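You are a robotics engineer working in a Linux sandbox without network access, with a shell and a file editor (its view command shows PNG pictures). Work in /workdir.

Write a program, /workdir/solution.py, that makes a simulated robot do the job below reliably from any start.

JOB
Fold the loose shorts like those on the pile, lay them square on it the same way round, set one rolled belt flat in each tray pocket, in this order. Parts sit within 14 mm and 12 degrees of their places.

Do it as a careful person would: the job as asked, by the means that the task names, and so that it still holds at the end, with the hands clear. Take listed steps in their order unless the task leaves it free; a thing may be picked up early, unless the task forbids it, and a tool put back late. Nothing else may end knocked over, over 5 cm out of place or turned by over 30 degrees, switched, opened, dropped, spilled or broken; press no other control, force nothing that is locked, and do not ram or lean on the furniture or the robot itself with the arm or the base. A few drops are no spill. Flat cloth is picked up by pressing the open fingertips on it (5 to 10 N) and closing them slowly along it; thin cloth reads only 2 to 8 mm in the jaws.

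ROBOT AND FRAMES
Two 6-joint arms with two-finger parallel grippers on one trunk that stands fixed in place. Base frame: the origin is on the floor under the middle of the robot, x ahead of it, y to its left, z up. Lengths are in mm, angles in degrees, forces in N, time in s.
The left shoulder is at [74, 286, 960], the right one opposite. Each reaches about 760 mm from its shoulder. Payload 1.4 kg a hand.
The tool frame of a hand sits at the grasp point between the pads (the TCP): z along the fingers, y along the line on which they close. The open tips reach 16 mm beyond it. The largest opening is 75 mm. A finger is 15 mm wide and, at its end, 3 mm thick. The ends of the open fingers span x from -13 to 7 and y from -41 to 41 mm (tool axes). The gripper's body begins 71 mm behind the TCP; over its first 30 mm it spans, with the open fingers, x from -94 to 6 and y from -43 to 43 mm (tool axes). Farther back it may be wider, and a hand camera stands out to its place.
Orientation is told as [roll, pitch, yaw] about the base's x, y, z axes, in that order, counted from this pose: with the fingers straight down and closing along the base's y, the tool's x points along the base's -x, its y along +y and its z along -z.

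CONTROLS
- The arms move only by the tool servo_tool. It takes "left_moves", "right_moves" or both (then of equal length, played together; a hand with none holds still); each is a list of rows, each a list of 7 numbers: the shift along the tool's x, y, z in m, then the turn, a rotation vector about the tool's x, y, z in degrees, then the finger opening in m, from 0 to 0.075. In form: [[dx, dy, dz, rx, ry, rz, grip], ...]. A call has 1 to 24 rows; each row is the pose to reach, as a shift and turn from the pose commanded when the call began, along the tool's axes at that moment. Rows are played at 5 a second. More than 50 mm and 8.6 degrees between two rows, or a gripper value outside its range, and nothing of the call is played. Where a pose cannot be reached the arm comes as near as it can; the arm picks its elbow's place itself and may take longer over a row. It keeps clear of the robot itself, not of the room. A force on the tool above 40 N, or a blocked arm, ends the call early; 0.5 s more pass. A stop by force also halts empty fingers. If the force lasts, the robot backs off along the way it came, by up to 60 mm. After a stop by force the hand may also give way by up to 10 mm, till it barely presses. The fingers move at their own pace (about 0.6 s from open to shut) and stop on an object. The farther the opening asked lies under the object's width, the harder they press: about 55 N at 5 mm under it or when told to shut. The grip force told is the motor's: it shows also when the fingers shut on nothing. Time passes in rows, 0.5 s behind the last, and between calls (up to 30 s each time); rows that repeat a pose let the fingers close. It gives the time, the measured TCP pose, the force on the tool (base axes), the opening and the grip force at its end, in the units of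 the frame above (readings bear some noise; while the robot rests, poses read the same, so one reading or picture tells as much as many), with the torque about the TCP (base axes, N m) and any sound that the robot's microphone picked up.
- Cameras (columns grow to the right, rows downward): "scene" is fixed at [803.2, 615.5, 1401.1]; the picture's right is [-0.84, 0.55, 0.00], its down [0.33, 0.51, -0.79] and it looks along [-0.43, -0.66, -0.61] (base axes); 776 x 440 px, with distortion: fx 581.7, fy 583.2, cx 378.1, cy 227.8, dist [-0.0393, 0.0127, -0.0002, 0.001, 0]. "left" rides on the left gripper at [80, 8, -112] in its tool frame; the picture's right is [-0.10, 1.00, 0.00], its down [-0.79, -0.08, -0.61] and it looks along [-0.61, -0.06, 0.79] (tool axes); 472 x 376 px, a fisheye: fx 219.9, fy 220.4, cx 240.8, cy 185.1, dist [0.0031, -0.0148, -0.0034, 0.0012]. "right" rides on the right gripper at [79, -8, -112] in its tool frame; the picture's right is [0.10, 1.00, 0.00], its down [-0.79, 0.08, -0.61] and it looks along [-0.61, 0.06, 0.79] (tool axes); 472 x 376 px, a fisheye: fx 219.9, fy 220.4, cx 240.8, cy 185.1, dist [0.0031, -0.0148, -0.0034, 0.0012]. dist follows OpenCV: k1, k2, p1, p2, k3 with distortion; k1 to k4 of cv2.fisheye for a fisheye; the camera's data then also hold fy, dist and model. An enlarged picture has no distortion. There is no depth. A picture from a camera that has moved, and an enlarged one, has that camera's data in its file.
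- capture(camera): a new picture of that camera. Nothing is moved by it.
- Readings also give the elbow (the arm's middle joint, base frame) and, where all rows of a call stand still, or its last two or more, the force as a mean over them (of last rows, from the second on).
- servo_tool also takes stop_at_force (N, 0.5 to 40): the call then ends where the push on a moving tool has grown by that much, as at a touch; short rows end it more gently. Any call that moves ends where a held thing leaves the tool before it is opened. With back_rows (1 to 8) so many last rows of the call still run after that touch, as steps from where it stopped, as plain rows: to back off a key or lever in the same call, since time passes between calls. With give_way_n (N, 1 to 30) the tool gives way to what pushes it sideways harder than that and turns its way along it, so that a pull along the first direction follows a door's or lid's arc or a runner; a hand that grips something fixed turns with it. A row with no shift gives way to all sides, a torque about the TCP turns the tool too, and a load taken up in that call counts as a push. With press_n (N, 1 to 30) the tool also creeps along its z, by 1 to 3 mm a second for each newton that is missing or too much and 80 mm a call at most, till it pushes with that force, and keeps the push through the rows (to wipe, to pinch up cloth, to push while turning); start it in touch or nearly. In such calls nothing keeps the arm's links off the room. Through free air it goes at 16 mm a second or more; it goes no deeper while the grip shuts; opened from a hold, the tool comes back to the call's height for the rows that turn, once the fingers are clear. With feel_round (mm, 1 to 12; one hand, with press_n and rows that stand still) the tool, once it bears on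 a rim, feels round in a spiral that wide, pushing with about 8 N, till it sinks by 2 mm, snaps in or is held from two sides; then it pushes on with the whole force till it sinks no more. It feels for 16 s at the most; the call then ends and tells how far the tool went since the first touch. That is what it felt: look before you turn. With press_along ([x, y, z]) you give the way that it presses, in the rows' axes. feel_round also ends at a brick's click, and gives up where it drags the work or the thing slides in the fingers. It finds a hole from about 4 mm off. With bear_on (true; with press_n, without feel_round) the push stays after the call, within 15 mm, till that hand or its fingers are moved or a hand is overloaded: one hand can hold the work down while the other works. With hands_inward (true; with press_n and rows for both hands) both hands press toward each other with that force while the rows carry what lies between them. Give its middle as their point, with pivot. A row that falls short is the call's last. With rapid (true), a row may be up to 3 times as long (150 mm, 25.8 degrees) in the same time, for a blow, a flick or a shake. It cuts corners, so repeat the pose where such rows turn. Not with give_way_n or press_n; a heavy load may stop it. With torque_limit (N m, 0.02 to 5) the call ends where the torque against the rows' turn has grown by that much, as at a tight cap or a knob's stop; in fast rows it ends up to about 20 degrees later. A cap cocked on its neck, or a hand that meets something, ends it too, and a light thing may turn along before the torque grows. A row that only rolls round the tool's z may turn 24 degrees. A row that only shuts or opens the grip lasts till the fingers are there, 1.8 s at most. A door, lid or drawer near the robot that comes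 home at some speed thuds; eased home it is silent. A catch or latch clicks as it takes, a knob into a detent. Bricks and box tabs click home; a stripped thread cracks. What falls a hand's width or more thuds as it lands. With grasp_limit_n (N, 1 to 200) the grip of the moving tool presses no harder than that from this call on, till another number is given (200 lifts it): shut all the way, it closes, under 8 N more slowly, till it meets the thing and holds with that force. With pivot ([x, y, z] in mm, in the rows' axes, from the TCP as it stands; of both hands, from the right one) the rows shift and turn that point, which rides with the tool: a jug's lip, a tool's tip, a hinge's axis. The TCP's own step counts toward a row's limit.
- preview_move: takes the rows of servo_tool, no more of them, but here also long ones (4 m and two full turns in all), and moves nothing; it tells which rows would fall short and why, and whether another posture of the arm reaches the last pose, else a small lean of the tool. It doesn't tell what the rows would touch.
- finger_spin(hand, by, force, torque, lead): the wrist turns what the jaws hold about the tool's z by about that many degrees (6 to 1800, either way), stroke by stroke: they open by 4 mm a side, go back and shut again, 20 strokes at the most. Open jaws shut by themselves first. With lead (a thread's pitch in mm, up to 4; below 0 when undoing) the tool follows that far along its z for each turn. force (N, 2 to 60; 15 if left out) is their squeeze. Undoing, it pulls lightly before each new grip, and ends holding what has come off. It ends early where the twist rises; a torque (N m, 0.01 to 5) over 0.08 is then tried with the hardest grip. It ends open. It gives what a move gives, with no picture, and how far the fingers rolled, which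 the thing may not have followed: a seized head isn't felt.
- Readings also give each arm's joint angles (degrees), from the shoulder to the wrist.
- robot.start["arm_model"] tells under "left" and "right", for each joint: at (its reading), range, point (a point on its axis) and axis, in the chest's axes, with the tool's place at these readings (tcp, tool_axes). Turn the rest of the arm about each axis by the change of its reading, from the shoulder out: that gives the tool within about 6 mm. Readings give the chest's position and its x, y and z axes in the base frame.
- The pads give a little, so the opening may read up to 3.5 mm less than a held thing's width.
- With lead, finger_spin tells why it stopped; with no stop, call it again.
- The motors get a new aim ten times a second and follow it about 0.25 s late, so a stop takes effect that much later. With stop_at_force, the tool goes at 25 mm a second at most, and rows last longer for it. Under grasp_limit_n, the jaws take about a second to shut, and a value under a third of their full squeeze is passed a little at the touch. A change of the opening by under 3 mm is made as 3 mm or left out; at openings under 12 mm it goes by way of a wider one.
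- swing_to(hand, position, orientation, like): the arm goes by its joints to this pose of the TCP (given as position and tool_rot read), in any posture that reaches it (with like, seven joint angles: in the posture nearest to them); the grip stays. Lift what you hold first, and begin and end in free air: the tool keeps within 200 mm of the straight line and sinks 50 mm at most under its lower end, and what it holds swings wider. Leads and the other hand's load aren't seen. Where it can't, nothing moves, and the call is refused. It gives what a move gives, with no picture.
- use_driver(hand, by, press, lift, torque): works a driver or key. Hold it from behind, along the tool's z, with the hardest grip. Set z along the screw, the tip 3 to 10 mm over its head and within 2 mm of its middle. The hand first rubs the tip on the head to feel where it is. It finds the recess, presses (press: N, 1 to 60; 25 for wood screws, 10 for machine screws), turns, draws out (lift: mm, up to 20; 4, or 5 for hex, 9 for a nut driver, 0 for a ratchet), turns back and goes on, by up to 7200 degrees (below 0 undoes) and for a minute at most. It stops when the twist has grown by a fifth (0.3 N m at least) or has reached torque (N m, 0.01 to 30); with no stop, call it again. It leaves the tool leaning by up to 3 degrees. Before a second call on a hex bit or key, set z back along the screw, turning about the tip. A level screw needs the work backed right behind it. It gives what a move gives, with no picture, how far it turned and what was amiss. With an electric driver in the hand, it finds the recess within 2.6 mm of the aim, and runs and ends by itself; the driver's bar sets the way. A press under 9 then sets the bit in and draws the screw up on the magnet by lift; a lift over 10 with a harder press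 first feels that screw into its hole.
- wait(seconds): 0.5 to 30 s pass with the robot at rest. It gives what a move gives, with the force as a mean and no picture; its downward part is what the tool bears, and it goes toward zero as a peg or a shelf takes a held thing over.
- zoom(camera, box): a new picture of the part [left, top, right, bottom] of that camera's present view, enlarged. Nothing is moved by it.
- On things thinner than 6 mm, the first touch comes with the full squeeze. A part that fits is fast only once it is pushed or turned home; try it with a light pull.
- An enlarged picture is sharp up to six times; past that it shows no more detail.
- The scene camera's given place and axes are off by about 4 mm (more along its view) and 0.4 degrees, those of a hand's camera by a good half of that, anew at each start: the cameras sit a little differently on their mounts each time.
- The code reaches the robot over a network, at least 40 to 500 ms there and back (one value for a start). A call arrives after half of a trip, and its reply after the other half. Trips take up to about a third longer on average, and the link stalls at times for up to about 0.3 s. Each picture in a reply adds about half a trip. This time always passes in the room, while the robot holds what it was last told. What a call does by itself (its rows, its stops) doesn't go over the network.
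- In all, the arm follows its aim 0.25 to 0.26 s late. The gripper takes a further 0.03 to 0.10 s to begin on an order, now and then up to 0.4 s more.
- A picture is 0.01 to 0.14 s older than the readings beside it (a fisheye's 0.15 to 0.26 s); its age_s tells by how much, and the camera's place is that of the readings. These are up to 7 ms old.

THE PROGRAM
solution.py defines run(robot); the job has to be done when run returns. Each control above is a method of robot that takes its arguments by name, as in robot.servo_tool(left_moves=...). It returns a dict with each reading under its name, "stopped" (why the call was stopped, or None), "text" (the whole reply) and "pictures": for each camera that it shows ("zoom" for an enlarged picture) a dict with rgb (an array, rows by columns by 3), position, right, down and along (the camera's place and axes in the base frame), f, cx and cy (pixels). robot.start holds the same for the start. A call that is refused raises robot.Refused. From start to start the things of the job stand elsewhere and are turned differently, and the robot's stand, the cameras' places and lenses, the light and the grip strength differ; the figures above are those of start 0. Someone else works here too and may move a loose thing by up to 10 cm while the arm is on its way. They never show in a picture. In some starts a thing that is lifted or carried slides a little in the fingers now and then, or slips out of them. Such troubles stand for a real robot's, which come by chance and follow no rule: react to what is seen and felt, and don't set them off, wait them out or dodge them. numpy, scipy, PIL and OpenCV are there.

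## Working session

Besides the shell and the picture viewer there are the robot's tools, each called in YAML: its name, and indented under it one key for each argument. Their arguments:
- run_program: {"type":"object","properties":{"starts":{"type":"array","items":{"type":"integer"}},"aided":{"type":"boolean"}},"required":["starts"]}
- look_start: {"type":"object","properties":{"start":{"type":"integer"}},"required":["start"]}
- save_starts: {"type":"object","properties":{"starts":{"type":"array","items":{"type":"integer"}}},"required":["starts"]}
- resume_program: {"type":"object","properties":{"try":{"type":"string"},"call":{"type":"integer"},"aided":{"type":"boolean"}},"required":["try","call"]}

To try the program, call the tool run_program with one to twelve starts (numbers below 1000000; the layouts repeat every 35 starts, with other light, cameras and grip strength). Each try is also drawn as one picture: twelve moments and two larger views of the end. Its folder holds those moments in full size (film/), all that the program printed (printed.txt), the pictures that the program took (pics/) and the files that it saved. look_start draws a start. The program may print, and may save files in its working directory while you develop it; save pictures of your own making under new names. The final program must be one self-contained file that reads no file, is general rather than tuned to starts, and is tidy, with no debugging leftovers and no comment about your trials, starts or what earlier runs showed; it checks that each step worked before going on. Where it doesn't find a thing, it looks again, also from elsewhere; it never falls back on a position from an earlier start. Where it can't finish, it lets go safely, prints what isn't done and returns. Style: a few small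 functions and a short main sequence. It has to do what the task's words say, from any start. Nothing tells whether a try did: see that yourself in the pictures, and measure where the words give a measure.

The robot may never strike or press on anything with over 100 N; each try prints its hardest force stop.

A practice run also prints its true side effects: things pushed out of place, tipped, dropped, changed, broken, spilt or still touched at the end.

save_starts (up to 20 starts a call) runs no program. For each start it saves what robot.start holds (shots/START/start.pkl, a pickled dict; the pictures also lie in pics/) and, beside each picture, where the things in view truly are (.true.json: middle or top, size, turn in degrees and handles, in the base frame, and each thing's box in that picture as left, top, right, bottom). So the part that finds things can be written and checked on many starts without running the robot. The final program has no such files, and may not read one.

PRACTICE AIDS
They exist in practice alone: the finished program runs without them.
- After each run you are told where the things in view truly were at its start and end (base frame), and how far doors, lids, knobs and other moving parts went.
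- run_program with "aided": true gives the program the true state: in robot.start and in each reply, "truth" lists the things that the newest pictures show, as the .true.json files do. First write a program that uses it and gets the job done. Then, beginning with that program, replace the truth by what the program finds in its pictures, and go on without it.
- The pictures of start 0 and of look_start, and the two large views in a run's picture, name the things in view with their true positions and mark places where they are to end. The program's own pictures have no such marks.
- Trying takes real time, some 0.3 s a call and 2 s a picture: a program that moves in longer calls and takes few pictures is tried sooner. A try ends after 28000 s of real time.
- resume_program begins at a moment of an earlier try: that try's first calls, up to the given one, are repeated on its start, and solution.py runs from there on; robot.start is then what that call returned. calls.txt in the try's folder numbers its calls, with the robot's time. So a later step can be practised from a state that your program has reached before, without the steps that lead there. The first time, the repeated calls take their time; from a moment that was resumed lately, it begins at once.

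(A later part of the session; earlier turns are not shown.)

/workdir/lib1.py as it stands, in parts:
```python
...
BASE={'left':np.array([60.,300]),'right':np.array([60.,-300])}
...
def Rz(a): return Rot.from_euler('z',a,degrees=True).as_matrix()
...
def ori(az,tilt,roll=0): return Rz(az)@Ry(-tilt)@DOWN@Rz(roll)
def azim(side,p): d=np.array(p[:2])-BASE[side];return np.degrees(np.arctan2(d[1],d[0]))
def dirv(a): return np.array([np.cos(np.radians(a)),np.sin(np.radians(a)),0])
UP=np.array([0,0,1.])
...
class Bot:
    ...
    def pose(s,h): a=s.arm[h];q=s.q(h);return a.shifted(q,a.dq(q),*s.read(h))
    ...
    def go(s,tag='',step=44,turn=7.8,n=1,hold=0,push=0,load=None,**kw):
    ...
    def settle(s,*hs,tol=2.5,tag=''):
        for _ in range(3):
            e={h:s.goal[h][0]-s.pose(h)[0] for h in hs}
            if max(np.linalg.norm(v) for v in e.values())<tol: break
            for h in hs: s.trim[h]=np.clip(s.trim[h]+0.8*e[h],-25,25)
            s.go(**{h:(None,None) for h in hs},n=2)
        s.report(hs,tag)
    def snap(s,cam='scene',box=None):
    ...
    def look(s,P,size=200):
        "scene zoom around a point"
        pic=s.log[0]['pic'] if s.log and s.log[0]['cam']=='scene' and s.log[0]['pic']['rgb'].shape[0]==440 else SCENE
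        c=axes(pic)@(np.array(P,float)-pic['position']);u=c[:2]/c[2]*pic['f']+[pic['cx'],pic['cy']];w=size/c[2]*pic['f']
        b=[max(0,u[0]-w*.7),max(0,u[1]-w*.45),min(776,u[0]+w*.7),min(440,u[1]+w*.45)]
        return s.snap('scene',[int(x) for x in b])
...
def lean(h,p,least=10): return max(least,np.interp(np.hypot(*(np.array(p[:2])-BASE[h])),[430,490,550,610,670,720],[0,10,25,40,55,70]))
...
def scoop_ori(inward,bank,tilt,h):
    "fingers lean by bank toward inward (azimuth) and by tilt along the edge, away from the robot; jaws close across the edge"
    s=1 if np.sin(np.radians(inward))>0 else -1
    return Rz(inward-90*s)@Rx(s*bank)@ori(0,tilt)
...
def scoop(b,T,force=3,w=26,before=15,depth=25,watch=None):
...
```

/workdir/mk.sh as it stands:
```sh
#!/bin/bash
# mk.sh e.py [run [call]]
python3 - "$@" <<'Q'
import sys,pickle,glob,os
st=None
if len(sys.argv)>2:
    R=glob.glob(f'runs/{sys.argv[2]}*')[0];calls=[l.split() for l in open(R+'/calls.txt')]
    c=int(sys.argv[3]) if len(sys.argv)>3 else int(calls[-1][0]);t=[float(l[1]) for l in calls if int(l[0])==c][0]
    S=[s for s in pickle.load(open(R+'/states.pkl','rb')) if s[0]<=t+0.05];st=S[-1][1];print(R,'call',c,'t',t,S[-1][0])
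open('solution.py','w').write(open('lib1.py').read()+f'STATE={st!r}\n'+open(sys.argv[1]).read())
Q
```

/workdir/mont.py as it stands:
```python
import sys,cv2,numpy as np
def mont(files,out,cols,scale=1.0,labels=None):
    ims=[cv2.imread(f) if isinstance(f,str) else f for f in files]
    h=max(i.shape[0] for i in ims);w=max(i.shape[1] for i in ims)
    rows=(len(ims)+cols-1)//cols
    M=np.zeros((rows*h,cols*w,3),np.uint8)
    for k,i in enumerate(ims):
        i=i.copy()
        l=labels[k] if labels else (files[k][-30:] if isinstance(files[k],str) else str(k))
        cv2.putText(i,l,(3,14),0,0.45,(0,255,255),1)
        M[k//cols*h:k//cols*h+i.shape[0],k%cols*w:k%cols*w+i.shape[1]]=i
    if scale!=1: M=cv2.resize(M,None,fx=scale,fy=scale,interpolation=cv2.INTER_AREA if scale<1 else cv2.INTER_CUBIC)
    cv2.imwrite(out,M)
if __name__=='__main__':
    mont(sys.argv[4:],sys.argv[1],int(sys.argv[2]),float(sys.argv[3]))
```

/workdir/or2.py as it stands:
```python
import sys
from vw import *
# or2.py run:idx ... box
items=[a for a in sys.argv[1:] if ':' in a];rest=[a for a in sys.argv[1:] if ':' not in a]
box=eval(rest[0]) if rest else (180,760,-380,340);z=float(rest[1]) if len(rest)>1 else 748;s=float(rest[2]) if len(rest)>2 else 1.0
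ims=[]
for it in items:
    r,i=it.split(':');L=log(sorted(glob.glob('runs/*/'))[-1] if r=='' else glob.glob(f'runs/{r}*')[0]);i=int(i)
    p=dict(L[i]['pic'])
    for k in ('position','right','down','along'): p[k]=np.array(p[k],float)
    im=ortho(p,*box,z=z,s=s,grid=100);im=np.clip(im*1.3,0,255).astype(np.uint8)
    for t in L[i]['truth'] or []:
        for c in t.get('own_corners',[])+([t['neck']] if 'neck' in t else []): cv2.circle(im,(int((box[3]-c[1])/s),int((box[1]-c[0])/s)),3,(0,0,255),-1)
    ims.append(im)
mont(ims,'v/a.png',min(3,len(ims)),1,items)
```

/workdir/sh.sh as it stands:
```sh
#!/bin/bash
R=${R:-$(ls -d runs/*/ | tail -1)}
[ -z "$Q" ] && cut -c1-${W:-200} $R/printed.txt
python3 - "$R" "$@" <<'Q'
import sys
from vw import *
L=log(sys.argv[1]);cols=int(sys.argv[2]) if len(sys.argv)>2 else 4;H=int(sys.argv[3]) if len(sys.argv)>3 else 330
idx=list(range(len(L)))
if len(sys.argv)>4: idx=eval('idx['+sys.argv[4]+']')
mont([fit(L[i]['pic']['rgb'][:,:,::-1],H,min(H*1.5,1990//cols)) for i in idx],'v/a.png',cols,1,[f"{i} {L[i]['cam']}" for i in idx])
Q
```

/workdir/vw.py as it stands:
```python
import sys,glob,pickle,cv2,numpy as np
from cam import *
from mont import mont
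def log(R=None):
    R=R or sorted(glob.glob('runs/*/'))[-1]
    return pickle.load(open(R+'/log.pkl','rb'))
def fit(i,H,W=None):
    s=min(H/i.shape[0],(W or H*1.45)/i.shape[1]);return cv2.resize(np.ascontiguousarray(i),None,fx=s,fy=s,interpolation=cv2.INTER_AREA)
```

resume_program:
  try: "048_start5"
  call: 65
  aided: true

```text
start 5: the program ran to its end; ended at 182 s after 24 calls; force stops 0; side effects: none; picture: runs/053_start5/film.png
truly, at the start (base frame, mm): blue work shorts middle [489.0, 44.0, 773.0], its own corners (two of the hem, then the upper outer ends) [[443.0, 60.0, 741.0], [441.0, -54.0, 741.0], [548.0, -76.0, 747.0], [583.0, 44.0, 742.0]], the middle of its top edge [511.0, -30.0, 741.0], 18% lying open; orange tray middle [680.0, -356.0, 751.0], turned -85.0 degrees; rolled belt middle [352.0, -369.0, 758.0], turned -151.0 degrees; rolled belt middle [323.0, -481.0, 758.0], turned -66.0 degrees; rolled belt middle [530.0, -169.0, 758.0], turned -95.0 degrees; rolled belt middle [359.0, -256.0, 758.0], turned -165.0 degrees; clip body middle [320.0, -560.0, 759.0], turned -86.0 degrees; clip body middle [405.0, -564.0, 759.0], turned -97.0 degrees; clip body middle [490.0, -568.0, 759.0], turned -81.0 degrees; lot tag middle [565.0, -560.0, 759.0], turned -82.0 degrees
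truly, at the end (base frame, mm): blue work shorts middle [457.0, -162.0, 747.0], its own corners (two of the hem, then the upper outer ends) [[246.0, -315.0, 759.0], [229.0, -325.0, 753.0], [690.0, -202.0, 749.0], [682.0, -184.0, 756.0]], the middle of its top edge [673.0, -17.0, 750.0], 47% lying open; orange tray middle [680.0, -356.0, 751.0], turned -85.0 degrees; rolled belt middle [352.0, -369.0, 758.0], turned -151.0 degrees; rolled belt middle [323.0, -481.0, 758.0], turned -66.0 degrees; rolled belt middle [519.0, -452.0, 758.0], turned -128.0 degrees; rolled belt middle [428.0, -453.0, 758.0], turned 165.0 degrees; clip body middle [320.0, -560.0, 759.0], turned -86.0 degrees; clip body middle [405.0, -564.0, 759.0], turned -97.0 degrees; clip body middle [490.0, -568.0, 759.0], turned -81.0 degrees; lot tag middle [565.0, -560.0, 759.0], turned -82.0 degrees; folded work shorts middle [532.0, 429.0, 764.0], turned -93.0 degrees; folded work shorts middle [523.0, 420.0, 748.0], turned -95.0 degrees; looped wire rope middle [330.0, -865.0, 759.0], turned -90.0 degrees
low t=148.7 r p=[ 447.2 -185.6  769.1] e=[-1.4 -1.  -1.2] re=[0.7 0.1 0. ] F=[-2.4, -1.4, 0.4] w=0.0 q=[ 22  54  76  53 111  23]
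swept t=150.9 r p=[ 448.1 -304.6  763.6] e=[-0.5 -0.  -6.6] re=[ 0.4  0.5 -0.1] F=[1.3, 0.5, -0.5] w=0.0 q=[  7  48  89  41 111   7]
   T [[250, -284, 749], [229, -320, 754], [690, -199, 753], [680, -176, 760]] neck [672.0, -14.0, 744.0] open 0.48 top 776.0
low t=162.6 r p=[ 560.7 -142.1  776.5] e=[4.6 2.6 6.2] re=[ 1.2 -1.8  0.6] F=[0.1, 0.6, 1.0] w=0.0 q=[ 23  79  22  70 114  20]
swept t=164.8 r p=[ 557.1 -261.8  768.8] e=[ 0.9  2.9 -1.5] re=[0.7 0.3 0.1] F=[3.3, 1.1, 0.2] w=0.0 q=[ 11  64  56  50 112   7]
   T [[250, -284, 749], [228, -320, 754], [690, -202, 751], [681, -184, 757]] neck [673.0, -17.0, 749.0] open 0.48 top 777.0
low t=176.4 r p=[ 327.7 -214.9  770.1] e=[-0.9 -0.4 -0.2] re=[ 0.8  0.4 -0. ] F=[-0.5, 0.9, -0.5] w=0.0 q=[ 25  33 115  36 110  26]
swept t=178.7 r p=[ 329.4 -334.4  767.3] e=[ 0.8  0.1 -3. ] re=[ 0.4  0.2 -0. ] F=[1.9, 1.3, -0.4] w=0.0 q=[  4  27 126  23 111   4]
   T [[246, -315, 759], [229, -325, 753], [690, -202, 749], [682, -184, 756]] neck [673.0, -17.0, 750.0] open 0.47 top 775.0
```

```bash
cd /workdir; Q=1 ./sh.sh 3 400
```

```text
(no output)
```

View /workdir/v/a.png

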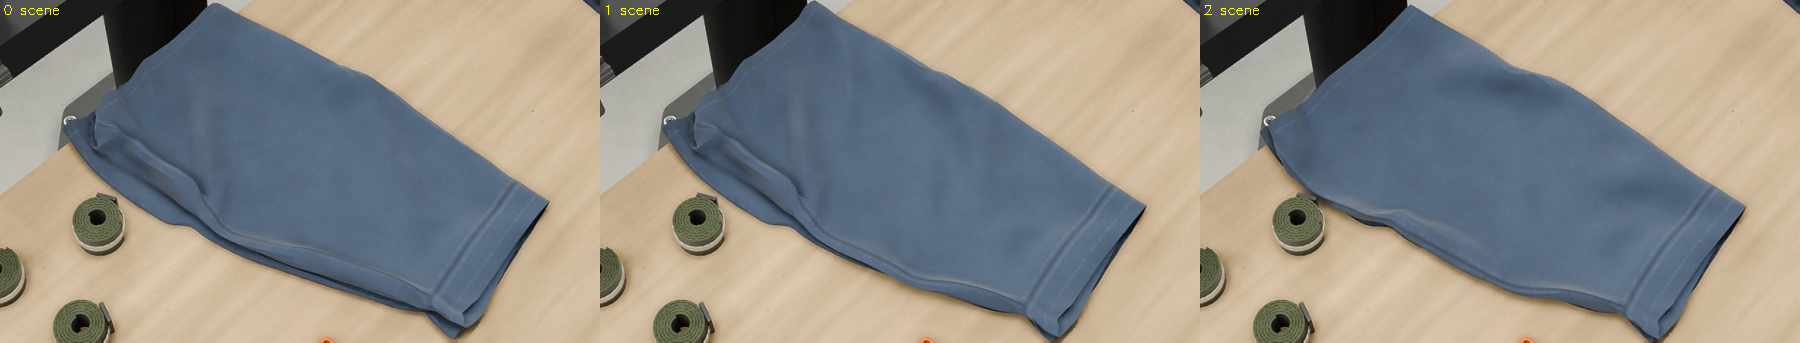

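```bash
cd /workdir; python3 or2.py 053:2 "(180,760,-380,60)"; cat > e38.py <<'E'
def run(robot):
    b=Bot(robot)
    C=[438,-22,739];S=[445,-288,743]
    R=scoop(b,dict(left=(C,-90,45,0),right=(S,90,45,0)),w=52,depth=20,force=2)
    if min(b.last['left_gripper_width'],b.last['right_gripper_width'])<1: return
    yc=-60
    def both(x,z,bank,yaw,t=0,w=125): return ([x,yc+w,z],scoop_ori(-90+yaw,bank,t,0)),([x,yc-w,z],scoop_ori(90-yaw,bank,t,0))
    P=[both(470,900,60,10),both(560,1030,75,20),both(610,1040,80,25)]
    b.go(left=[p[0] for p in P],right=[p[1] for p in P],step=30,load=1.8,hold=4,tag='hang');b.look([620,yc,900],400)
    P=[both(600,1005,80,25),both(550,965,75,20),both(400,800,60,5,15),both(360,775,55,0,20),both(325,770,55,0,20)]
    b.go(left=[p[0] for p in P],right=[p[1] for p in P],step=25,load=0,hold=1,tag='laid');b.look([450,yc,740],400)
    b.go(right=(None,None,20),left=(None,None,20),n=1,hold=1)
    b.go(right=[([320,yc-175,795],None),([320,yc-195,850],None),([300,-450,1000],ori(0,15))],left=[([320,yc+175,795],None),([320,yc+195,850],None),([300,450,1000],ori(0,15))])
    b.look([450,yc,740],400)
E
./mk.sh e38.py 053
```

```text
runs/053_start5 call 89 t 181.3 180.9
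```

resume_program:
  try: "053_start5"
  call: 89
  aided: true

```text
start 5: the program ran to its end; ended at 218 s after 15 calls; force stops 0; side effects: none; picture: runs/054_start5/film.png
truly, at the start (base frame, mm): blue work shorts middle [489.0, 44.0, 773.0], its own corners (two of the hem, then the upper outer ends) [[443.0, 60.0, 741.0], [441.0, -54.0, 741.0], [548.0, -76.0, 747.0], [583.0, 44.0, 742.0]], the middle of its top edge [511.0, -30.0, 741.0], 18% lying open; orange tray middle [680.0, -356.0, 751.0], turned -85.0 degrees; rolled belt middle [352.0, -369.0, 758.0], turned -151.0 degrees; rolled belt middle [323.0, -481.0, 758.0], turned -66.0 degrees; rolled belt middle [530.0, -169.0, 758.0], turned -95.0 degrees; rolled belt middle [359.0, -256.0, 758.0], turned -165.0 degrees; clip body middle [320.0, -560.0, 759.0], turned -86.0 degrees; clip body middle [405.0, -564.0, 759.0], turned -97.0 degrees; clip body middle [490.0, -568.0, 759.0], turned -81.0 degrees; lot tag middle [565.0, -560.0, 759.0], turned -82.0 degrees
truly, at the end (base frame, mm): blue work shorts middle [414.0, -66.0, 753.0], its own corners (two of the hem, then the upper outer ends) [[445.0, -200.0, 744.0], [479.0, -223.0, 750.0], [553.0, -130.0, 746.0], [560.0, -107.0, 755.0]], the middle of its top edge [556.0, 60.0, 745.0], 31% lying open; orange tray middle [680.0, -356.0, 751.0], turned -85.0 degrees; rolled belt middle [352.0, -369.0, 758.0], turned -151.0 degrees; rolled belt middle [323.0, -481.0, 758.0], turned -66.0 degrees; rolled belt middle [519.0, -452.0, 758.0], turned -128.0 degrees; rolled belt middle [428.0, -453.0, 758.0], turned 165.0 degrees; clip body middle [320.0, -560.0, 759.0], turned -86.0 degrees; clip body middle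 [405.0, -564.0, 759.0], turned -97.0 degrees; folded work shorts middle [532.0, 429.0, 764.0], turned -93.0 degrees; folded work shorts middle [523.0, 420.0, 748.0], turned -95.0 degrees; clip body middle [490.0, -568.0, 759.0], turned -81.0 degrees; lot tag middle [565.0, -560.0, 759.0], turned -82.0 degrees
down t=191.8 l p=[433.5 -11.6 766.6] e=[-4.5  3.9 -3.5] re=[1.5 0.7 0.6] F=[-0.3, 0.3, 1.1] w=51.5 q=[25 52 89 13 51 33]
down t=191.8 r p=[ 445.5 -296.   772.8] e=[ 0.5 -1.5 -1.3] re=[-0.5 -0.1  0.4] F=[-6.3, 2.0, 4.7] w=52.0 q=[-14  60  73  61  48 -18]
slide t=194.5 l p=[434.7 -45.2 766.2] e=[-3.3  5.3 -3.9] re=[1.8 0.3 0.6] F=[-1.6, 1.3, 1.8] w=51.5 q=[29 55 84 13 53 37]
slide t=194.5 r p=[ 450.3 -272.4  772.9] e=[  5.3 -12.9  -1.2] re=[-1.8 -1.  -0.3] F=[2.6, -4.3, 3.0] w=52.0 q=[-11  57  78  54  49 -13]
shut t=196.6 l p=[437.  -38.9 759.6] e=[-1.  -6.8  5.9] re=[-0.3 -0.6 -0.1] F=[0.8, -2.3, -0.2] w=3.4 q=[28 56 85 10 51 36]
shut t=196.6 r p=[ 446.2 -269.4  762.2] e=[1.2 8.5 4.4] re=[1.7 0.  0.1] F=[5.5, 0.0, 0.9] w=4.7 q=[-11  61  76  56  46 -15]
raise t=198.0 l p=[435.2 -37.7 778.2] e=[ -2.8 -15.6   6.5] re=[-2.1 -1.1 -1. ] F=[5.5, -6.2, -3.1] w=3.4 q=[28 53 87 10 49 35]
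raise t=198.0 r p=[ 441.1 -272.2  775. ] e=[-3.9 15.7 -0.8] re=[2.5 1.4 0.4] F=[3.6, 4.2, -3.1] w=4.7 q=[-12  60  75  60  45 -16]
hang t=202.5 l p=[ 603.7   55.9 1045.7] e=[-6.3 -9.1  5.7] re=[-0.5 -1.1 -1.9] F=[-2.7, -1.2, -1.1] w=3.4 q=[  8  43  72 -11  33  74]
hang t=202.5 r p=[ 603.6 -175.  1045.5] e=[-6.4 10.   5.5] re=[ 0.5 -0.6  1.4] F=[-1.7, 2.2, -0.8] w=4.7 q=[-4 45 67  5 22 66]
   T [[547, -179, 864], [572, -201, 851], [622, -124, 823], [651, -106, 845]] neck [636.0, 55.0, 838.0] open 0.13 top 1052.0
laid t=207.8 l p=[327.3  56.9 776.2] e=[ 2.3 -8.1  6.2] re=[-2.3 -1.2 -1.6] F=[1.8, -3.3, -0.1] w=3.4 q=[ 21  36 150 -59  51  48]
laid t=207.8 r p=[ 318.1 -173.1  775.1] e=[-6.9 11.9  5.1] re=[2.3 0.4 1.3] F=[2.0, 3.7, -0.2] w=4.7 q=[ -3  34 147 -28  36  22]
   T [[444, -200, 745], [479, -223, 751], [553, -130, 747], [559, -107, 756]] neck [556.0, 60.0, 745.0] open 0.3 top 788.0
   T [[445, -200, 744], [479, -223, 750], [553, -130, 746], [560, -107, 755]] neck [556.0, 60.0, 745.0] open 0.31 top 785.0
```

```bash
cd /workdir; cp v/a.png v/c.png; Q=1 ./sh.sh 3 400; cp v/a.png v/b.png; python3 or2.py :2 "(250,670,-300,120)" 760 0.8; python3 mont.py v/d.png 2 1 v/c.png v/a.png; python3 - <<'E'
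import cv2,numpy as np
a=cv2.imread('/workdir/v/b.png');b=cv2.imread('/workdir/v/d.png')
M=np.zeros((a.shape[0]+b.shape[0],max(a.shape[1],b.shape[1]),3),np.uint8);M[:a.shape[0],:a.shape[1]]=a;M[a.shape[0]:,:b.shape[1]]=b;cv2.imwrite('/workdir/v/a.png',M)
E
```

```text
(no output)
```

View /workdir/v/a.png

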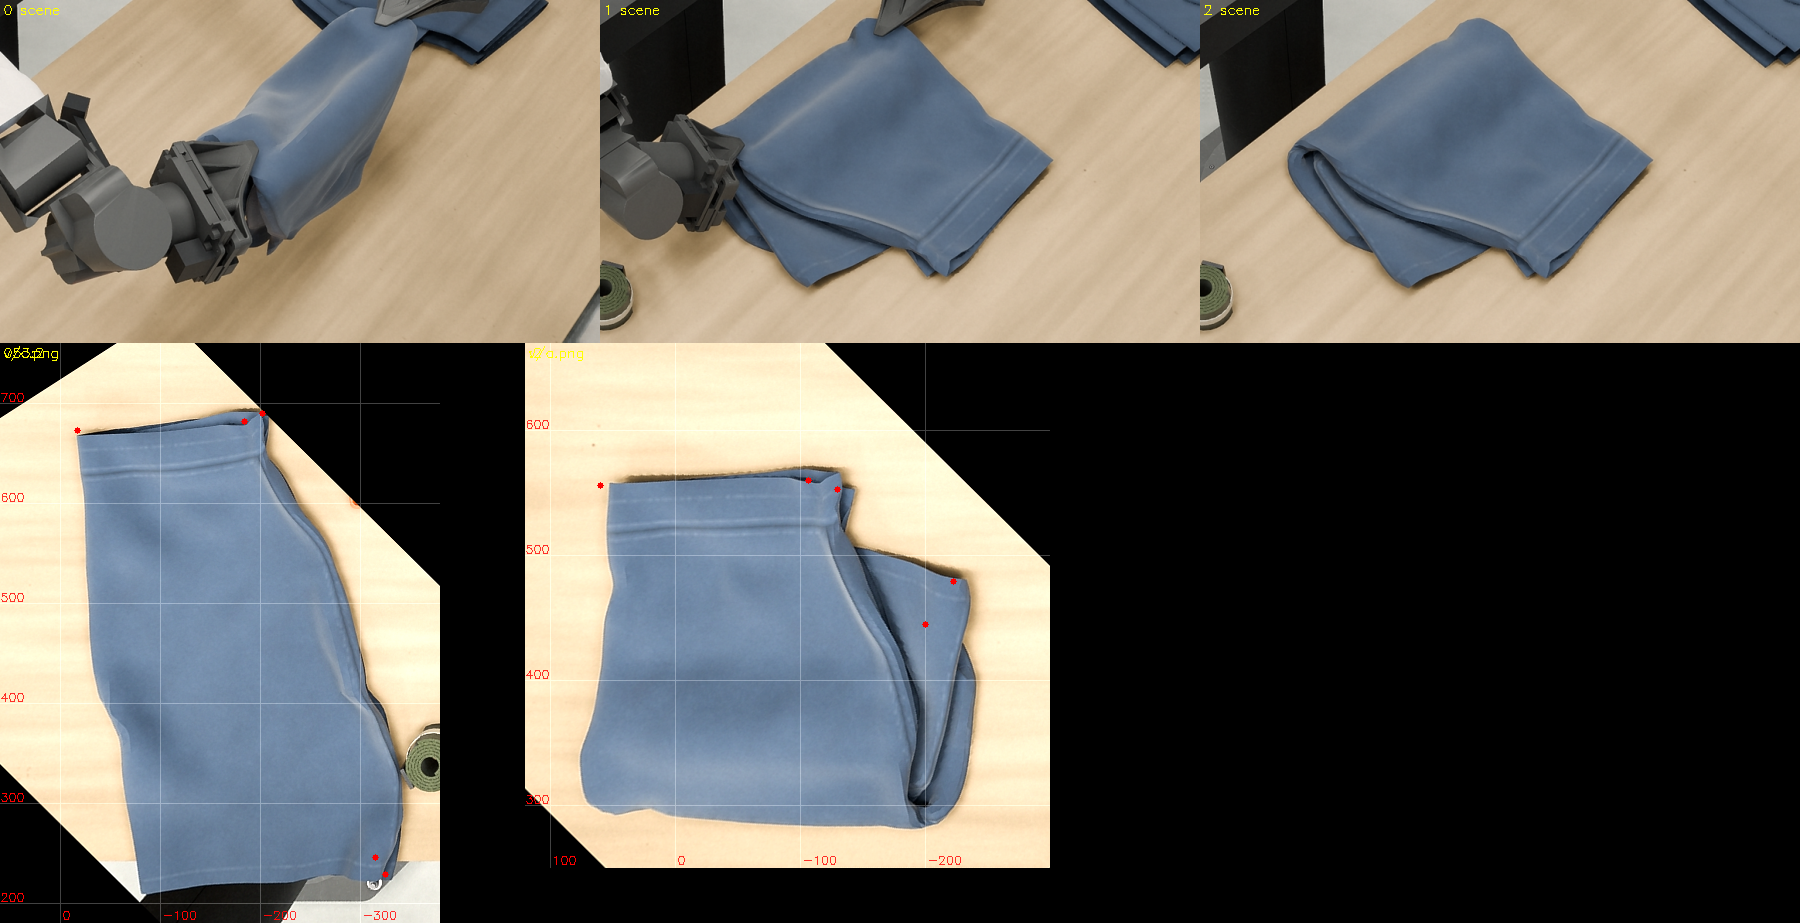

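```bash
cd /workdir; cat > e39.py <<'E'
def run(robot):
    b=Bot(robot)
    C=[438,-22,739];S=[445,-288,743]
    R=scoop(b,dict(left=(C,-90,45,0),right=(S,90,45,0)),w=52,depth=20,force=2)
    if min(b.last['left_gripper_width'],b.last['right_gripper_width'])<1: return
    u=-15;E=np.array([450,60,0.])
    def both(s,z,bank,yaw,t=0,w=122):
        c=E+dirv(u)*s+UP*z;return (c+dirv(u+90)*w,scoop_ori(u-90+yaw,bank,t,0)),(c-dirv(u+90)*w,scoop_ori(u+90-yaw,bank,t,0))
    P=[both(40,900,60,10),both(150,1020,75,25),both(205,1020,80,35)]
    b.go(left=[p[0] for p in P],right=[p[1] for p in P],step=30,load=1.8,hold=4,tag='hang');b.look([620,0,900],400)
    P=[both(205,985,80,35),both(170,940,75,25),both(50,800,60,5,15),both(20,775,55,0,20),both(0,770,55,0,20)]
    b.go(left=[p[0] for p in P],right=[p[1] for p in P],step=25,load=0,hold=1,tag='laid')
    b.go(right=(None,None,20),left=(None,None,20),n=1,hold=1)
    P=[both(-5,795,55,0,20,175),both(-5,850,55,0,20,195)]
    b.go(right=[p[1] for p in P]+[([300,-450,1000],ori(0,15))],left=[p[0] for p in P]+[([330,300,1000],ori(0,15))])
    b.look([550,50,740],400)
E
./mk.sh e39.py 053
```

```text
runs/053_start5 call 89 t 181.3 180.9
```

resume_program:
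  try: "053_start5"
  call: 89
  aided: true

```text
start 5: the program ran to its end; ended at 214 s after 14 calls; force stops 0; side effects: none; picture: runs/055_start5/film.png
truly, at the start (base frame, mm): blue work shorts middle [489.0, 44.0, 773.0], its own corners (two of the hem, then the upper outer ends) [[443.0, 60.0, 741.0], [441.0, -54.0, 741.0], [548.0, -76.0, 747.0], [583.0, 44.0, 742.0]], the middle of its top edge [511.0, -30.0, 741.0], 18% lying open; orange tray middle [680.0, -356.0, 751.0], turned -85.0 degrees; rolled belt middle [352.0, -369.0, 758.0], turned -151.0 degrees; rolled belt middle [323.0, -481.0, 758.0], turned -66.0 degrees; rolled belt middle [530.0, -169.0, 758.0], turned -95.0 degrees; rolled belt middle [359.0, -256.0, 758.0], turned -165.0 degrees; clip body middle [320.0, -560.0, 759.0], turned -86.0 degrees; clip body middle [405.0, -564.0, 759.0], turned -97.0 degrees; clip body middle [490.0, -568.0, 759.0], turned -81.0 degrees; lot tag middle [565.0, -560.0, 759.0], turned -82.0 degrees
truly, at the end (base frame, mm): blue work shorts middle [522.0, 32.0, 759.0], its own corners (two of the hem, then the upper outer ends) [[507.0, -95.0, 741.0], [536.0, -126.0, 751.0], [643.0, -56.0, 746.0], [650.0, -41.0, 756.0]], the middle of its top edge [677.0, 128.0, 746.0], 27% lying open; orange tray middle [680.0, -356.0, 751.0], turned -85.0 degrees; rolled belt middle [352.0, -369.0, 758.0], turned -151.0 degrees; rolled belt middle [323.0, -481.0, 758.0], turned -66.0 degrees; rolled belt middle [519.0, -452.0, 758.0], turned -128.0 degrees; rolled belt middle [428.0, -453.0, 758.0], turned 165.0 degrees; clip body middle [320.0, -560.0, 759.0], turned -86.0 degrees; clip body middle [405.0, -564.0, 759.0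], turned -97.0 degrees; folded work shorts middle [532.0, 429.0, 764.0], turned -93.0 degrees; clip body middle [490.0, -568.0, 759.0], turned -81.0 degrees; folded work shorts middle [523.0, 420.0, 748.0], turned -95.0 degrees; lot tag middle [565.0, -560.0, 759.0], turned -82.0 degrees
down t=191.8 l p=[433.5 -11.6 766.6] e=[-4.5  3.9 -3.5] re=[1.5 0.7 0.6] F=[-0.3, 0.3, 1.1] w=51.5 q=[25 52 89 13 51 33]
down t=191.8 r p=[ 445.5 -296.   772.8] e=[ 0.5 -1.5 -1.3] re=[-0.5 -0.1  0.4] F=[-6.3, 2.0, 4.7] w=52.0 q=[-14  60  73  61  48 -18]
slide t=194.5 l p=[434.5 -44.3 766.1] e=[-3.5  6.2 -4. ] re=[1.8 0.4 0.6] F=[-1.6, 1.3, 1.9] w=51.5 q=[29 55 84 13 53 37]
slide t=194.5 r p=[ 450.2 -272.6  772.9] e=[  5.2 -13.1  -1.2] re=[-1.8 -1.  -0.4] F=[2.6, -4.5, 3.1] w=52.0 q=[-11  57  78  54  49 -13]
shut t=196.6 l p=[436.5 -39.  759.4] e=[-1.5 -6.9  5.7] re=[-0.3 -0.4 -0.1] F=[0.7, -2.3, -0.2] w=3.4 q=[28 56 85 10 51 36]
shut t=196.6 r p=[ 445.7 -270.2  761.9] e=[0.7 7.7 4.2] re=[1.  0.2 0.3] F=[-0.4, 2.9, 2.1] w=4.9 q=[-11  60  76  56  46 -15]
raise t=198.0 l p=[435.5 -37.8 778.6] e=[ -2.5 -15.7   6.9] re=[-1.8 -1.2 -1. ] F=[1.7, -4.4, -2.9] w=3.4 q=[28 53 87 10 50 35]
raise t=198.0 r p=[ 440.9 -272.6  774.5] e=[-4.1 15.3 -1.2] re=[2.6 1.5 0.5] F=[-5.6, 7.5, 0.4] w=4.9 q=[-12  60  75  60  45 -17]
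   unreachable? hang left [537.9 162.7 920. ] [-2.2 74.2 25.  86.5 20.  -7.6]
hang t=203.2 l p=[ 672.4  114.9 1024.6] e=[-7.2 -9.9  4.6] re=[-2.8 -2.   1.4] F=[-0.6, -0.9, -1.2] w=3.4 q=[ 2 70 28  5 24 73]
hang t=203.2 r p=[ 607.9  -97.4 1026.5] e=[-8.6 13.5  6.5] re=[ 0.  -1.2  2.1] F=[-2.5, 2.1, -1.1] w=4.7 q=[  7  33  96 -28  57  85]
   T [[566, -93, 845], [578, -122, 832], [640, -58, 802], [675, -50, 825]] neck [706.0, 109.0, 817.0] open 0.13 top 1033.0
laid t=208.0 l p=[480.7 170.6 772.4] e=[-0.8 -7.2  2.4] re=[-1.9  0.5 -0.3] F=[3.6, -1.5, -0.7] w=3.1 q=[-1 54 90 21 31  0]
laid t=208.0 r p=[420.4 -49.8 781.9] e=[ 2.   8.1 11.9] re=[ 1.9 -1.8  0.4] F=[2.0, 0.3, 1.7] w=4.7 q=[ 20  43 133 -51  65  61]
   T [[507, -95, 741], [536, -126, 751], [643, -56, 746], [650, -41, 756]] neck [677.0, 128.0, 746.0] open 0.27 top 807.0
```

```bash
cd /workdir; python3 or2.py :1 "(340,760,-180,300)" 760 0.8
```

```text
(no output)
```

View /workdir/v/a.png

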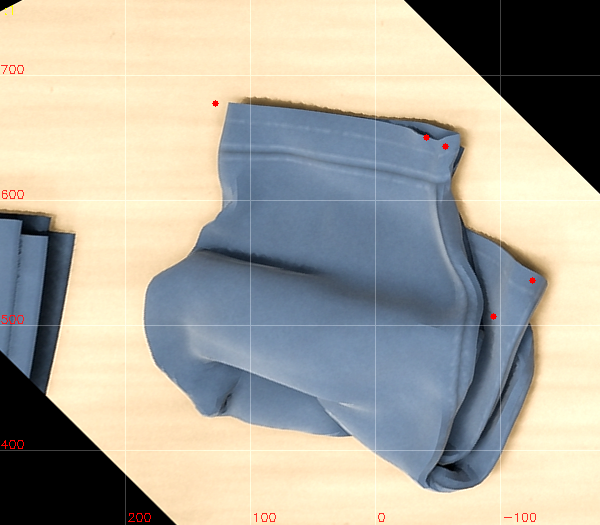

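```bash
cd /workdir; cat > e39.py <<'E'
def run(robot):
    b=Bot(robot)
    C=[438,-22,739];S=[445,-288,743]
    R=scoop(b,dict(left=(C,-90,45,0),right=(S,90,45,0)),w=52,depth=20,force=2)
    if min(b.last['left_gripper_width'],b.last['right_gripper_width'])<1: return
    u=-8;E=np.array([372,50,0.])
    def both(s,z,bank,yaw,t=0,w=122):
        c=E+dirv(u)*s+UP*z;return (c+dirv(u+90)*w,scoop_ori(u-90+yaw,bank,t,0)),(c-dirv(u+90)*w,scoop_ori(u+90-yaw,bank,t,0))
    P=[both(100,900,65,15),both(230,1020,75,30),both(290,1020,80,35)]
    b.go(left=[p[0] for p in P],right=[p[1] for p in P],step=30,load=1.8,hold=3,tag='hang')
    P=[both(280,990,80,35),both(230,950,75,25),both(75,800,60,5,15),both(35,775,55,0,20),both(0,770,55,0,20)]
    b.go(left=[p[0] for p in P],right=[p[1] for p in P],step=25,load=0,hold=1,tag='laid')
    b.go(right=(None,None,20),left=(None,None,20),n=1,hold=1)
    P=[both(-5,795,55,0,20,175),both(-5,850,55,0,20,195)]
    b.go(right=[p[1] for p in P]+[([300,-450,1000],ori(0,15))],left=[p[0] for p in P]+[([330,300,1000],ori(0,15))])
    b.look([470,50,740],400)
E
./mk.sh e39.py 053
```

```text
runs/053_start5 call 89 t 181.3 180.9
```

resume_program:
  try: "053_start5"
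  call: 89
  aided: true

```text
start 5: the program ran to its end; ended at 218 s after 13 calls; force stops 0; side effects: none; picture: runs/056_start5/film.png
truly, at the start (base frame, mm): blue work shorts middle [489.0, 44.0, 773.0], its own corners (two of the hem, then the upper outer ends) [[443.0, 60.0, 741.0], [441.0, -54.0, 741.0], [548.0, -76.0, 747.0], [583.0, 44.0, 742.0]], the middle of its top edge [511.0, -30.0, 741.0], 18% lying open; orange tray middle [680.0, -356.0, 751.0], turned -85.0 degrees; rolled belt middle [352.0, -369.0, 758.0], turned -151.0 degrees; rolled belt middle [323.0, -481.0, 758.0], turned -66.0 degrees; rolled belt middle [530.0, -169.0, 758.0], turned -95.0 degrees; rolled belt middle [359.0, -256.0, 758.0], turned -165.0 degrees; clip body middle [320.0, -560.0, 759.0], turned -86.0 degrees; clip body middle [405.0, -564.0, 759.0], turned -97.0 degrees; clip body middle [490.0, -568.0, 759.0], turned -81.0 degrees; lot tag middle [565.0, -560.0, 759.0], turned -82.0 degrees
truly, at the end (base frame, mm): blue work shorts middle [463.0, 30.0, 753.0], its own corners (two of the hem, then the upper outer ends) [[475.0, -93.0, 742.0], [508.0, -130.0, 751.0], [594.0, -51.0, 747.0], [601.0, -30.0, 756.0]], the middle of its top edge [623.0, 137.0, 748.0], 31% lying open; orange tray middle [680.0, -356.0, 751.0], turned -85.0 degrees; rolled belt middle [352.0, -369.0, 758.0], turned -151.0 degrees; rolled belt middle [323.0, -481.0, 758.0], turned -66.0 degrees; rolled belt middle [519.0, -452.0, 758.0], turned -128.0 degrees; rolled belt middle [428.0, -453.0, 758.0], turned 165.0 degrees; clip body middle [320.0, -560.0, 759.0], turned -86.0 degrees; clip body middle [405.0, -564.0, 759.0], turned -97.0 degrees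; folded work shorts middle [532.0, 429.0, 764.0], turned -93.0 degrees; clip body middle [490.0, -568.0, 759.0], turned -81.0 degrees; folded work shorts middle [523.0, 420.0, 748.0], turned -95.0 degrees; lot tag middle [565.0, -560.0, 759.0], turned -82.0 degrees
down t=191.8 l p=[433.5 -11.6 766.6] e=[-4.5  3.9 -3.5] re=[1.5 0.7 0.6] F=[-0.3, 0.3, 1.1] w=51.5 q=[25 52 89 13 51 33]
down t=191.8 r p=[ 445.5 -296.   772.8] e=[ 0.5 -1.5 -1.3] re=[-0.5 -0.1  0.4] F=[-6.3, 2.0, 4.7] w=52.0 q=[-14  60  73  61  48 -18]
slide t=194.5 l p=[434.7 -45.2 766.2] e=[-3.3  5.3 -3.9] re=[1.8 0.3 0.6] F=[-1.6, 1.3, 1.8] w=51.5 q=[29 55 84 13 53 37]
slide t=194.5 r p=[ 450.3 -272.4  772.9] e=[  5.3 -12.9  -1.2] re=[-1.8 -1.  -0.3] F=[2.6, -4.3, 3.0] w=52.0 q=[-11  57  78  54  49 -13]
shut t=196.6 l p=[436.9 -39.2 759.7] e=[-1.1 -7.1  6. ] re=[-0.4 -0.5 -0.2] F=[0.8, -2.2, -0.1] w=3.4 q=[28 56 85 10 51 36]
shut t=196.6 r p=[ 446.1 -269.7  762.2] e=[1.1 8.2 4.5] re=[1.6 0.  0.1] F=[4.6, 0.4, 1.3] w=4.7 q=[-11  61  76  55  46 -15]
raise t=198.0 l p=[435.8 -37.5 778.9] e=[ -2.2 -15.4   7.2] re=[-2.  -1.2 -1.1] F=[5.2, -6.3, -3.2] w=3.4 q=[27 53 86 10 49 35]
raise t=198.0 r p=[ 442.  -272.3  775.6] e=[-3.  15.6 -0.1] re=[2.7 1.2 0.4] F=[4.8, 3.6, -3.2] w=4.7 q=[-12  60  75  60  45 -16]
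hang t=202.7 l p=[ 669.2  122.  1024. ] e=[-7.  -8.5  4. ] re=[-0.6 -0.9 -2.1] F=[4.1, -1.0, -0.4] w=3.4 q=[ 1 62 40  4 27 71]
hang t=202.7 r p=[ 632.3  -97.8 1024.1] e=[-9.9 13.4  4.1] re=[ 0.2 -0.5  2. ] F=[-3.3, 1.7, -1.0] w=4.7 q=[  6  42  82 -20  48  82]
laid t=207.6 l p=[387.9 166.  770.7] e=[-1.1 -4.8  0.7] re=[-1.4  0.3 -0.4] F=[1.7, -0.4, 0.7] w=3.4 q=[ -1  39 127 -10  34  11]
laid t=207.6 r p=[354.4 -63.2 776.6] e=[-0.7  7.6  6.6] re=[ 1.2 -0.8  0.3] F=[0.5, 0.1, -2.4] w=4.7 q=[ 21  40 145 -56  60  56]
   T [[475, -93, 742], [508, -130, 751], [594, -51, 747], [601, -30, 756]] neck [623.0, 137.0, 748.0] open 0.31 top 785.0
```

```bash
cd /workdir; python3 or2.py :0 "(260,680,-180,300)" 760 0.8
```

```text
(no output)
```

View /workdir/v/a.png

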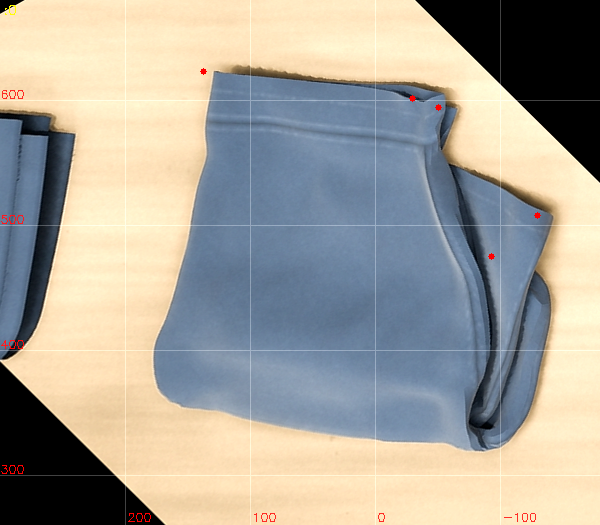

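```bash
cd /workdir; cat >> lib1.py <<'E'
from scipy.optimize import least_squares
def trail(path,phi,L):
    out=[phi]
    for d in np.diff(path,axis=0):
        phi+=np.hypot(*d)*np.sin(np.arctan2(d[1],d[0])-phi)/L;out.append(phi)
    return np.array(out)
def plan_tow(P0,phi0,P1,phi1,L=230,rmax=700):
    t=np.linspace(0,1,41)[:,None];P0=np.array(P0[:2],float);P1=np.array(P1[:2],float)
    def curve(x): return (1-t)**3*P0+3*t*(1-t)**2*x[:2]+3*t*t*(1-t)*x[2:]+t**3*P1
    def res(x):
        p=curve(x);phi=trail(p,np.radians(phi0),L);d=np.diff(p,axis=0)
        off=np.degrees((np.arctan2(d[:,1],d[:,0])-phi[:-1]+np.pi)%(2*np.pi)-np.pi)
        return np.r_[3*(np.degrees(phi[-1])-phi1),0.02*off,0.5*np.maximum(abs(off)-60,0),np.maximum(np.hypot(*(p-BASE['left']).T)-rmax,0),0.05*np.hypot(*d.T)]
    x=least_squares(res,np.r_[P0+(P1-P0)/3+[80,0],P1-200*dirv(phi1)[:2]]).x
    p=curve(x);return p,np.degrees(trail(p,np.radians(phi0),L))
def leaned(h,p,R,extra=0):
    "R leaned outward as far as the reach needs"
    out=dirv(azim(h,p));have=np.degrees(np.arctan2(R[:,2]@out,-R[2,2]));need=lean(h,p,-90)+extra
    return Rot.from_rotvec(np.cross(out,UP)*max(0,need-have),degrees=True).as_matrix()@R
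E
cat > e40.py <<'E'
def run(robot):
    b=Bot(robot)
    u=-8;K=np.array([359,175,0.]);G=K-dirv(u+90)*35+UP*739
    R=scoop(b,dict(left=(G,u-12,30,5)),w=75,depth=15,before=12,force=2)['left']
    b.snap('left');b.look([470,50,740],400)
    U=-3;Kt=np.array([532,429,0])-139*dirv(U)+158*dirv(U+90);P0=b.pose('left')[0];P1=Kt+Rz(U-u)@(P0-K)
    p,phi=plan_tow(P0,u+136,P1,U+136);print(p[::4],phi[::4])
    s=np.r_[0,np.cumsum(np.hypot(*np.diff(p,axis=0).T))]
    z=np.interp(s,[0,80,s[-1]-80,s[-1]],[P0[2],815,815,800])
    W=[([*p[i],z[i]],leaned('left',p[i],Rz(phi[i]-phi[0])@R)) for i in range(2,41,2)]
    for k in range(0,20,5):
        b.go(left=W[k:k+5],step=22,load=0.7,hold=1,tag='tow');print(phi[2*k+10]-136);b.look([*(W[k+4][0][:2]+np.array([100,-130])),760],450)
    b.settle('left',tag='end')
    b.go(left=(np.array(W[-1][0])-UP*8,None),load=0);b.go(left=(None,None,45),n=2,hold=1)
    R=W[-1][1];q=np.array(W[-1][0])-50*R[:,2]-20*dirv(U)
    b.go(left=[(q,None),(q+UP*80,None),([250,650,1000],ori(40,15))])
    b.look([520,420,760],400)
    for t in b.log[-1]['truth']:
        if 'folded' in t['name'] or 'own_corners' in t: print(t)
E
./mk.sh e40.py 056
```

```text
runs/056_start5 call 102 t 217.2 216.9
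```

resume_program:
  try: "056_start5"
  call: 102
  aided: true

```text
start 5: the program ran to its end; ended at 263 s after 23 calls; force stops 0; side effects: none; picture: runs/057_start5/film.png
truly, at the start (base frame, mm): blue work shorts middle [489.0, 44.0, 773.0], its own corners (two of the hem, then the upper outer ends) [[443.0, 60.0, 741.0], [441.0, -54.0, 741.0], [548.0, -76.0, 747.0], [583.0, 44.0, 742.0]], the middle of its top edge [511.0, -30.0, 741.0], 18% lying open; orange tray middle [680.0, -356.0, 751.0], turned -85.0 degrees; rolled belt middle [352.0, -369.0, 758.0], turned -151.0 degrees; rolled belt middle [323.0, -481.0, 758.0], turned -66.0 degrees; rolled belt middle [530.0, -169.0, 758.0], turned -95.0 degrees; rolled belt middle [359.0, -256.0, 758.0], turned -165.0 degrees; clip body middle [320.0, -560.0, 759.0], turned -86.0 degrees; clip body middle [405.0, -564.0, 759.0], turned -97.0 degrees; clip body middle [490.0, -568.0, 759.0], turned -81.0 degrees; lot tag middle [565.0, -560.0, 759.0], turned -82.0 degrees
truly, at the end (base frame, mm): blue work shorts middle [535.0, 459.0, 783.0], its own corners (two of the hem, then the upper outer ends) [[602.0, 305.0, 785.0], [622.0, 310.0, 783.0], [687.0, 411.0, 780.0], [672.0, 433.0, 788.0]], the middle of its top edge [663.0, 599.0, 779.0], 31% lying open; orange tray middle [680.0, -356.0, 751.0], turned -85.0 degrees; rolled belt middle [352.0, -369.0, 758.0], turned -151.0 degrees; rolled belt middle [323.0, -481.0, 758.0], turned -66.0 degrees; rolled belt middle [519.0, -452.0, 758.0], turned -128.0 degrees; rolled belt middle [428.0, -453.0, 758.0], turned 165.0 degrees; clip body middle [320.0, -560.0, 759.0], turned -86.0 degrees; clip body middle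 [405.0, -564.0, 759.0], turned -97.0 degrees; clip body middle [490.0, -568.0, 759.0], turned -81.0 degrees; lot tag middle [565.0, -560.0, 759.0], turned -82.0 degrees; folded work shorts middle [532.0, 429.0, 764.0], turned -93.0 degrees; folded work shorts middle [523.0, 420.0, 748.0], turned -95.0 degrees
=[0.7, -0.1, 2.2] w=8.6 q=[ 25  21 150 -25  97  94]
raise t=233.4 l p=[358.1 136.3 777.1] e=[ 5.6 -3.2  3. ] re=[-1.1 -1.6  0. ] F=[2.1, -0.9, -2.0] w=4.2 q=[ 25  15 152 -22  97  94]
   T [[474, -91, 741], [506, -126, 751], [590, -44, 748], [592, -19, 757]] neck [613.0, 144.0, 754.0] open 0.3 top 790.0
[[358.1 136.3]
 [506.2 238.3]
 [599.6 324.1]
 [647.  394.8]
 [656.7 451.5]
 [637.4 495.2]
 [597.6 526.9]
 [545.8 547.7]
 [490.6 558.7]
 [440.5 560.9]
 [404.  555.4]] [128.   85.7  67.6  64.1  67.9  76.1  87.2 100.  112.6 123.5 131.7]
tow t=239.4 l p=[622.4 353.3 811.9] e=[-6.1 -8.  -3.1] re=[-1.5  2.1 -0. ] F=[-3.7, -2.5, 0.2] w=3.9 q=[-14  65  47  41  55  -5]
-71.33585950729427
   T [[478, 147, 741], [463, 102, 751], [578, 69, 748], [601, 79, 757]] neck [755.0, 137.0, 749.0] open 0.29 top 838.0
tow t=243.1 l p=[637.6 485.7 813.9] e=[ 0.2 -9.5 -1.1] re=[-1.6  0.1 -0.9] F=[-12.4, -8.5, 0.3] w=3.9 q=[-26  67  46  28  53  -5]
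-59.923653296285835
   T [[584, 225, 741], [593, 180, 751], [708, 200, 748], [724, 218, 756]] neck [844.0, 332.0, 750.0] open 0.29 top 845.0
tow t=246.7 l p=[525.7 547.  811. ] e=[ 7.6 -7.4 -4. ] re=[-0.6 -2.  -1.2] F=[4.4, 1.3, -0.7] w=3.9 q=[-37  62  51  48  59  13]
-29.59215256130271
   T [[611, 266, 742], [634, 249, 749], [725, 321, 746], [730, 346, 754]] neck [776.0, 505.0, 746.0] open 0.29 top 828.0
tow t=249.8 l p=[415.  552.3 800.5] e=[11.  -3.2  0.5] re=[-0.  -2.6 -1.4] F=[3.6, 1.5, -0.3] w=3.9 q=[-47  36 104  16  63  30]
-4.342503292051589
   T [[610, 299, 779], [628, 304, 787], [695, 405, 773], [680, 427, 785]] neck [674.0, 592.0, 784.0] open 0.3 top 815.0
end t=251.6 l p=[405.4 555.3 799.8] e=[ 1.4 -0.1 -0.2] re=[-0.2 -2.4 -0.7] F=[2.7, 0.0, -0.8] w=3.9 q=[-48  36 105  16  63  29]
   T [[602, 305, 785], [622, 310, 783], [687, 411, 780], [672, 433, 788]] neck [663.0, 599.0, 779.0] open 0.31 top 813.0
{'name': 'blue work shorts', 'centre': [535.0, 459.0, 783.0], 'corners': [[664.0, 603.0, 788.0], [404.0, 565.0, 800.0], [433.0, 306.0, 779.0], [622.0, 310.0, 783.0]], 'top_z': 813.0, 'own_corners': [[602.0, 305.0, 785.0], [622.0, 310.0, 783.0], [687.0, 411.0, 780.0], [672.0, 433.0, 788.0]], 'lies_open': 0.31, 'neck': [663.0, 599.0, 779.0]}
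{'name': 'folded work shorts', 'centre': [532.0, 429.0, 764.0], 'size': [317.0, 278.0, 16.0], 'yaw': -93.0, 'tilt': 0, 'foot_top_z': [756.0, 772.0]}
{'name': 'folded work shorts', 'centre': [523.0, 420.0, 748.0], 'size': [317.0, 278.0, 16.0], 'yaw': -95.0, 'tilt': 0, 'foot_top_z': [737.0, 758.0]}
```

```bash
cd /workdir; Q=1 ./sh.sh 4 320
```

```text
(no output)
```

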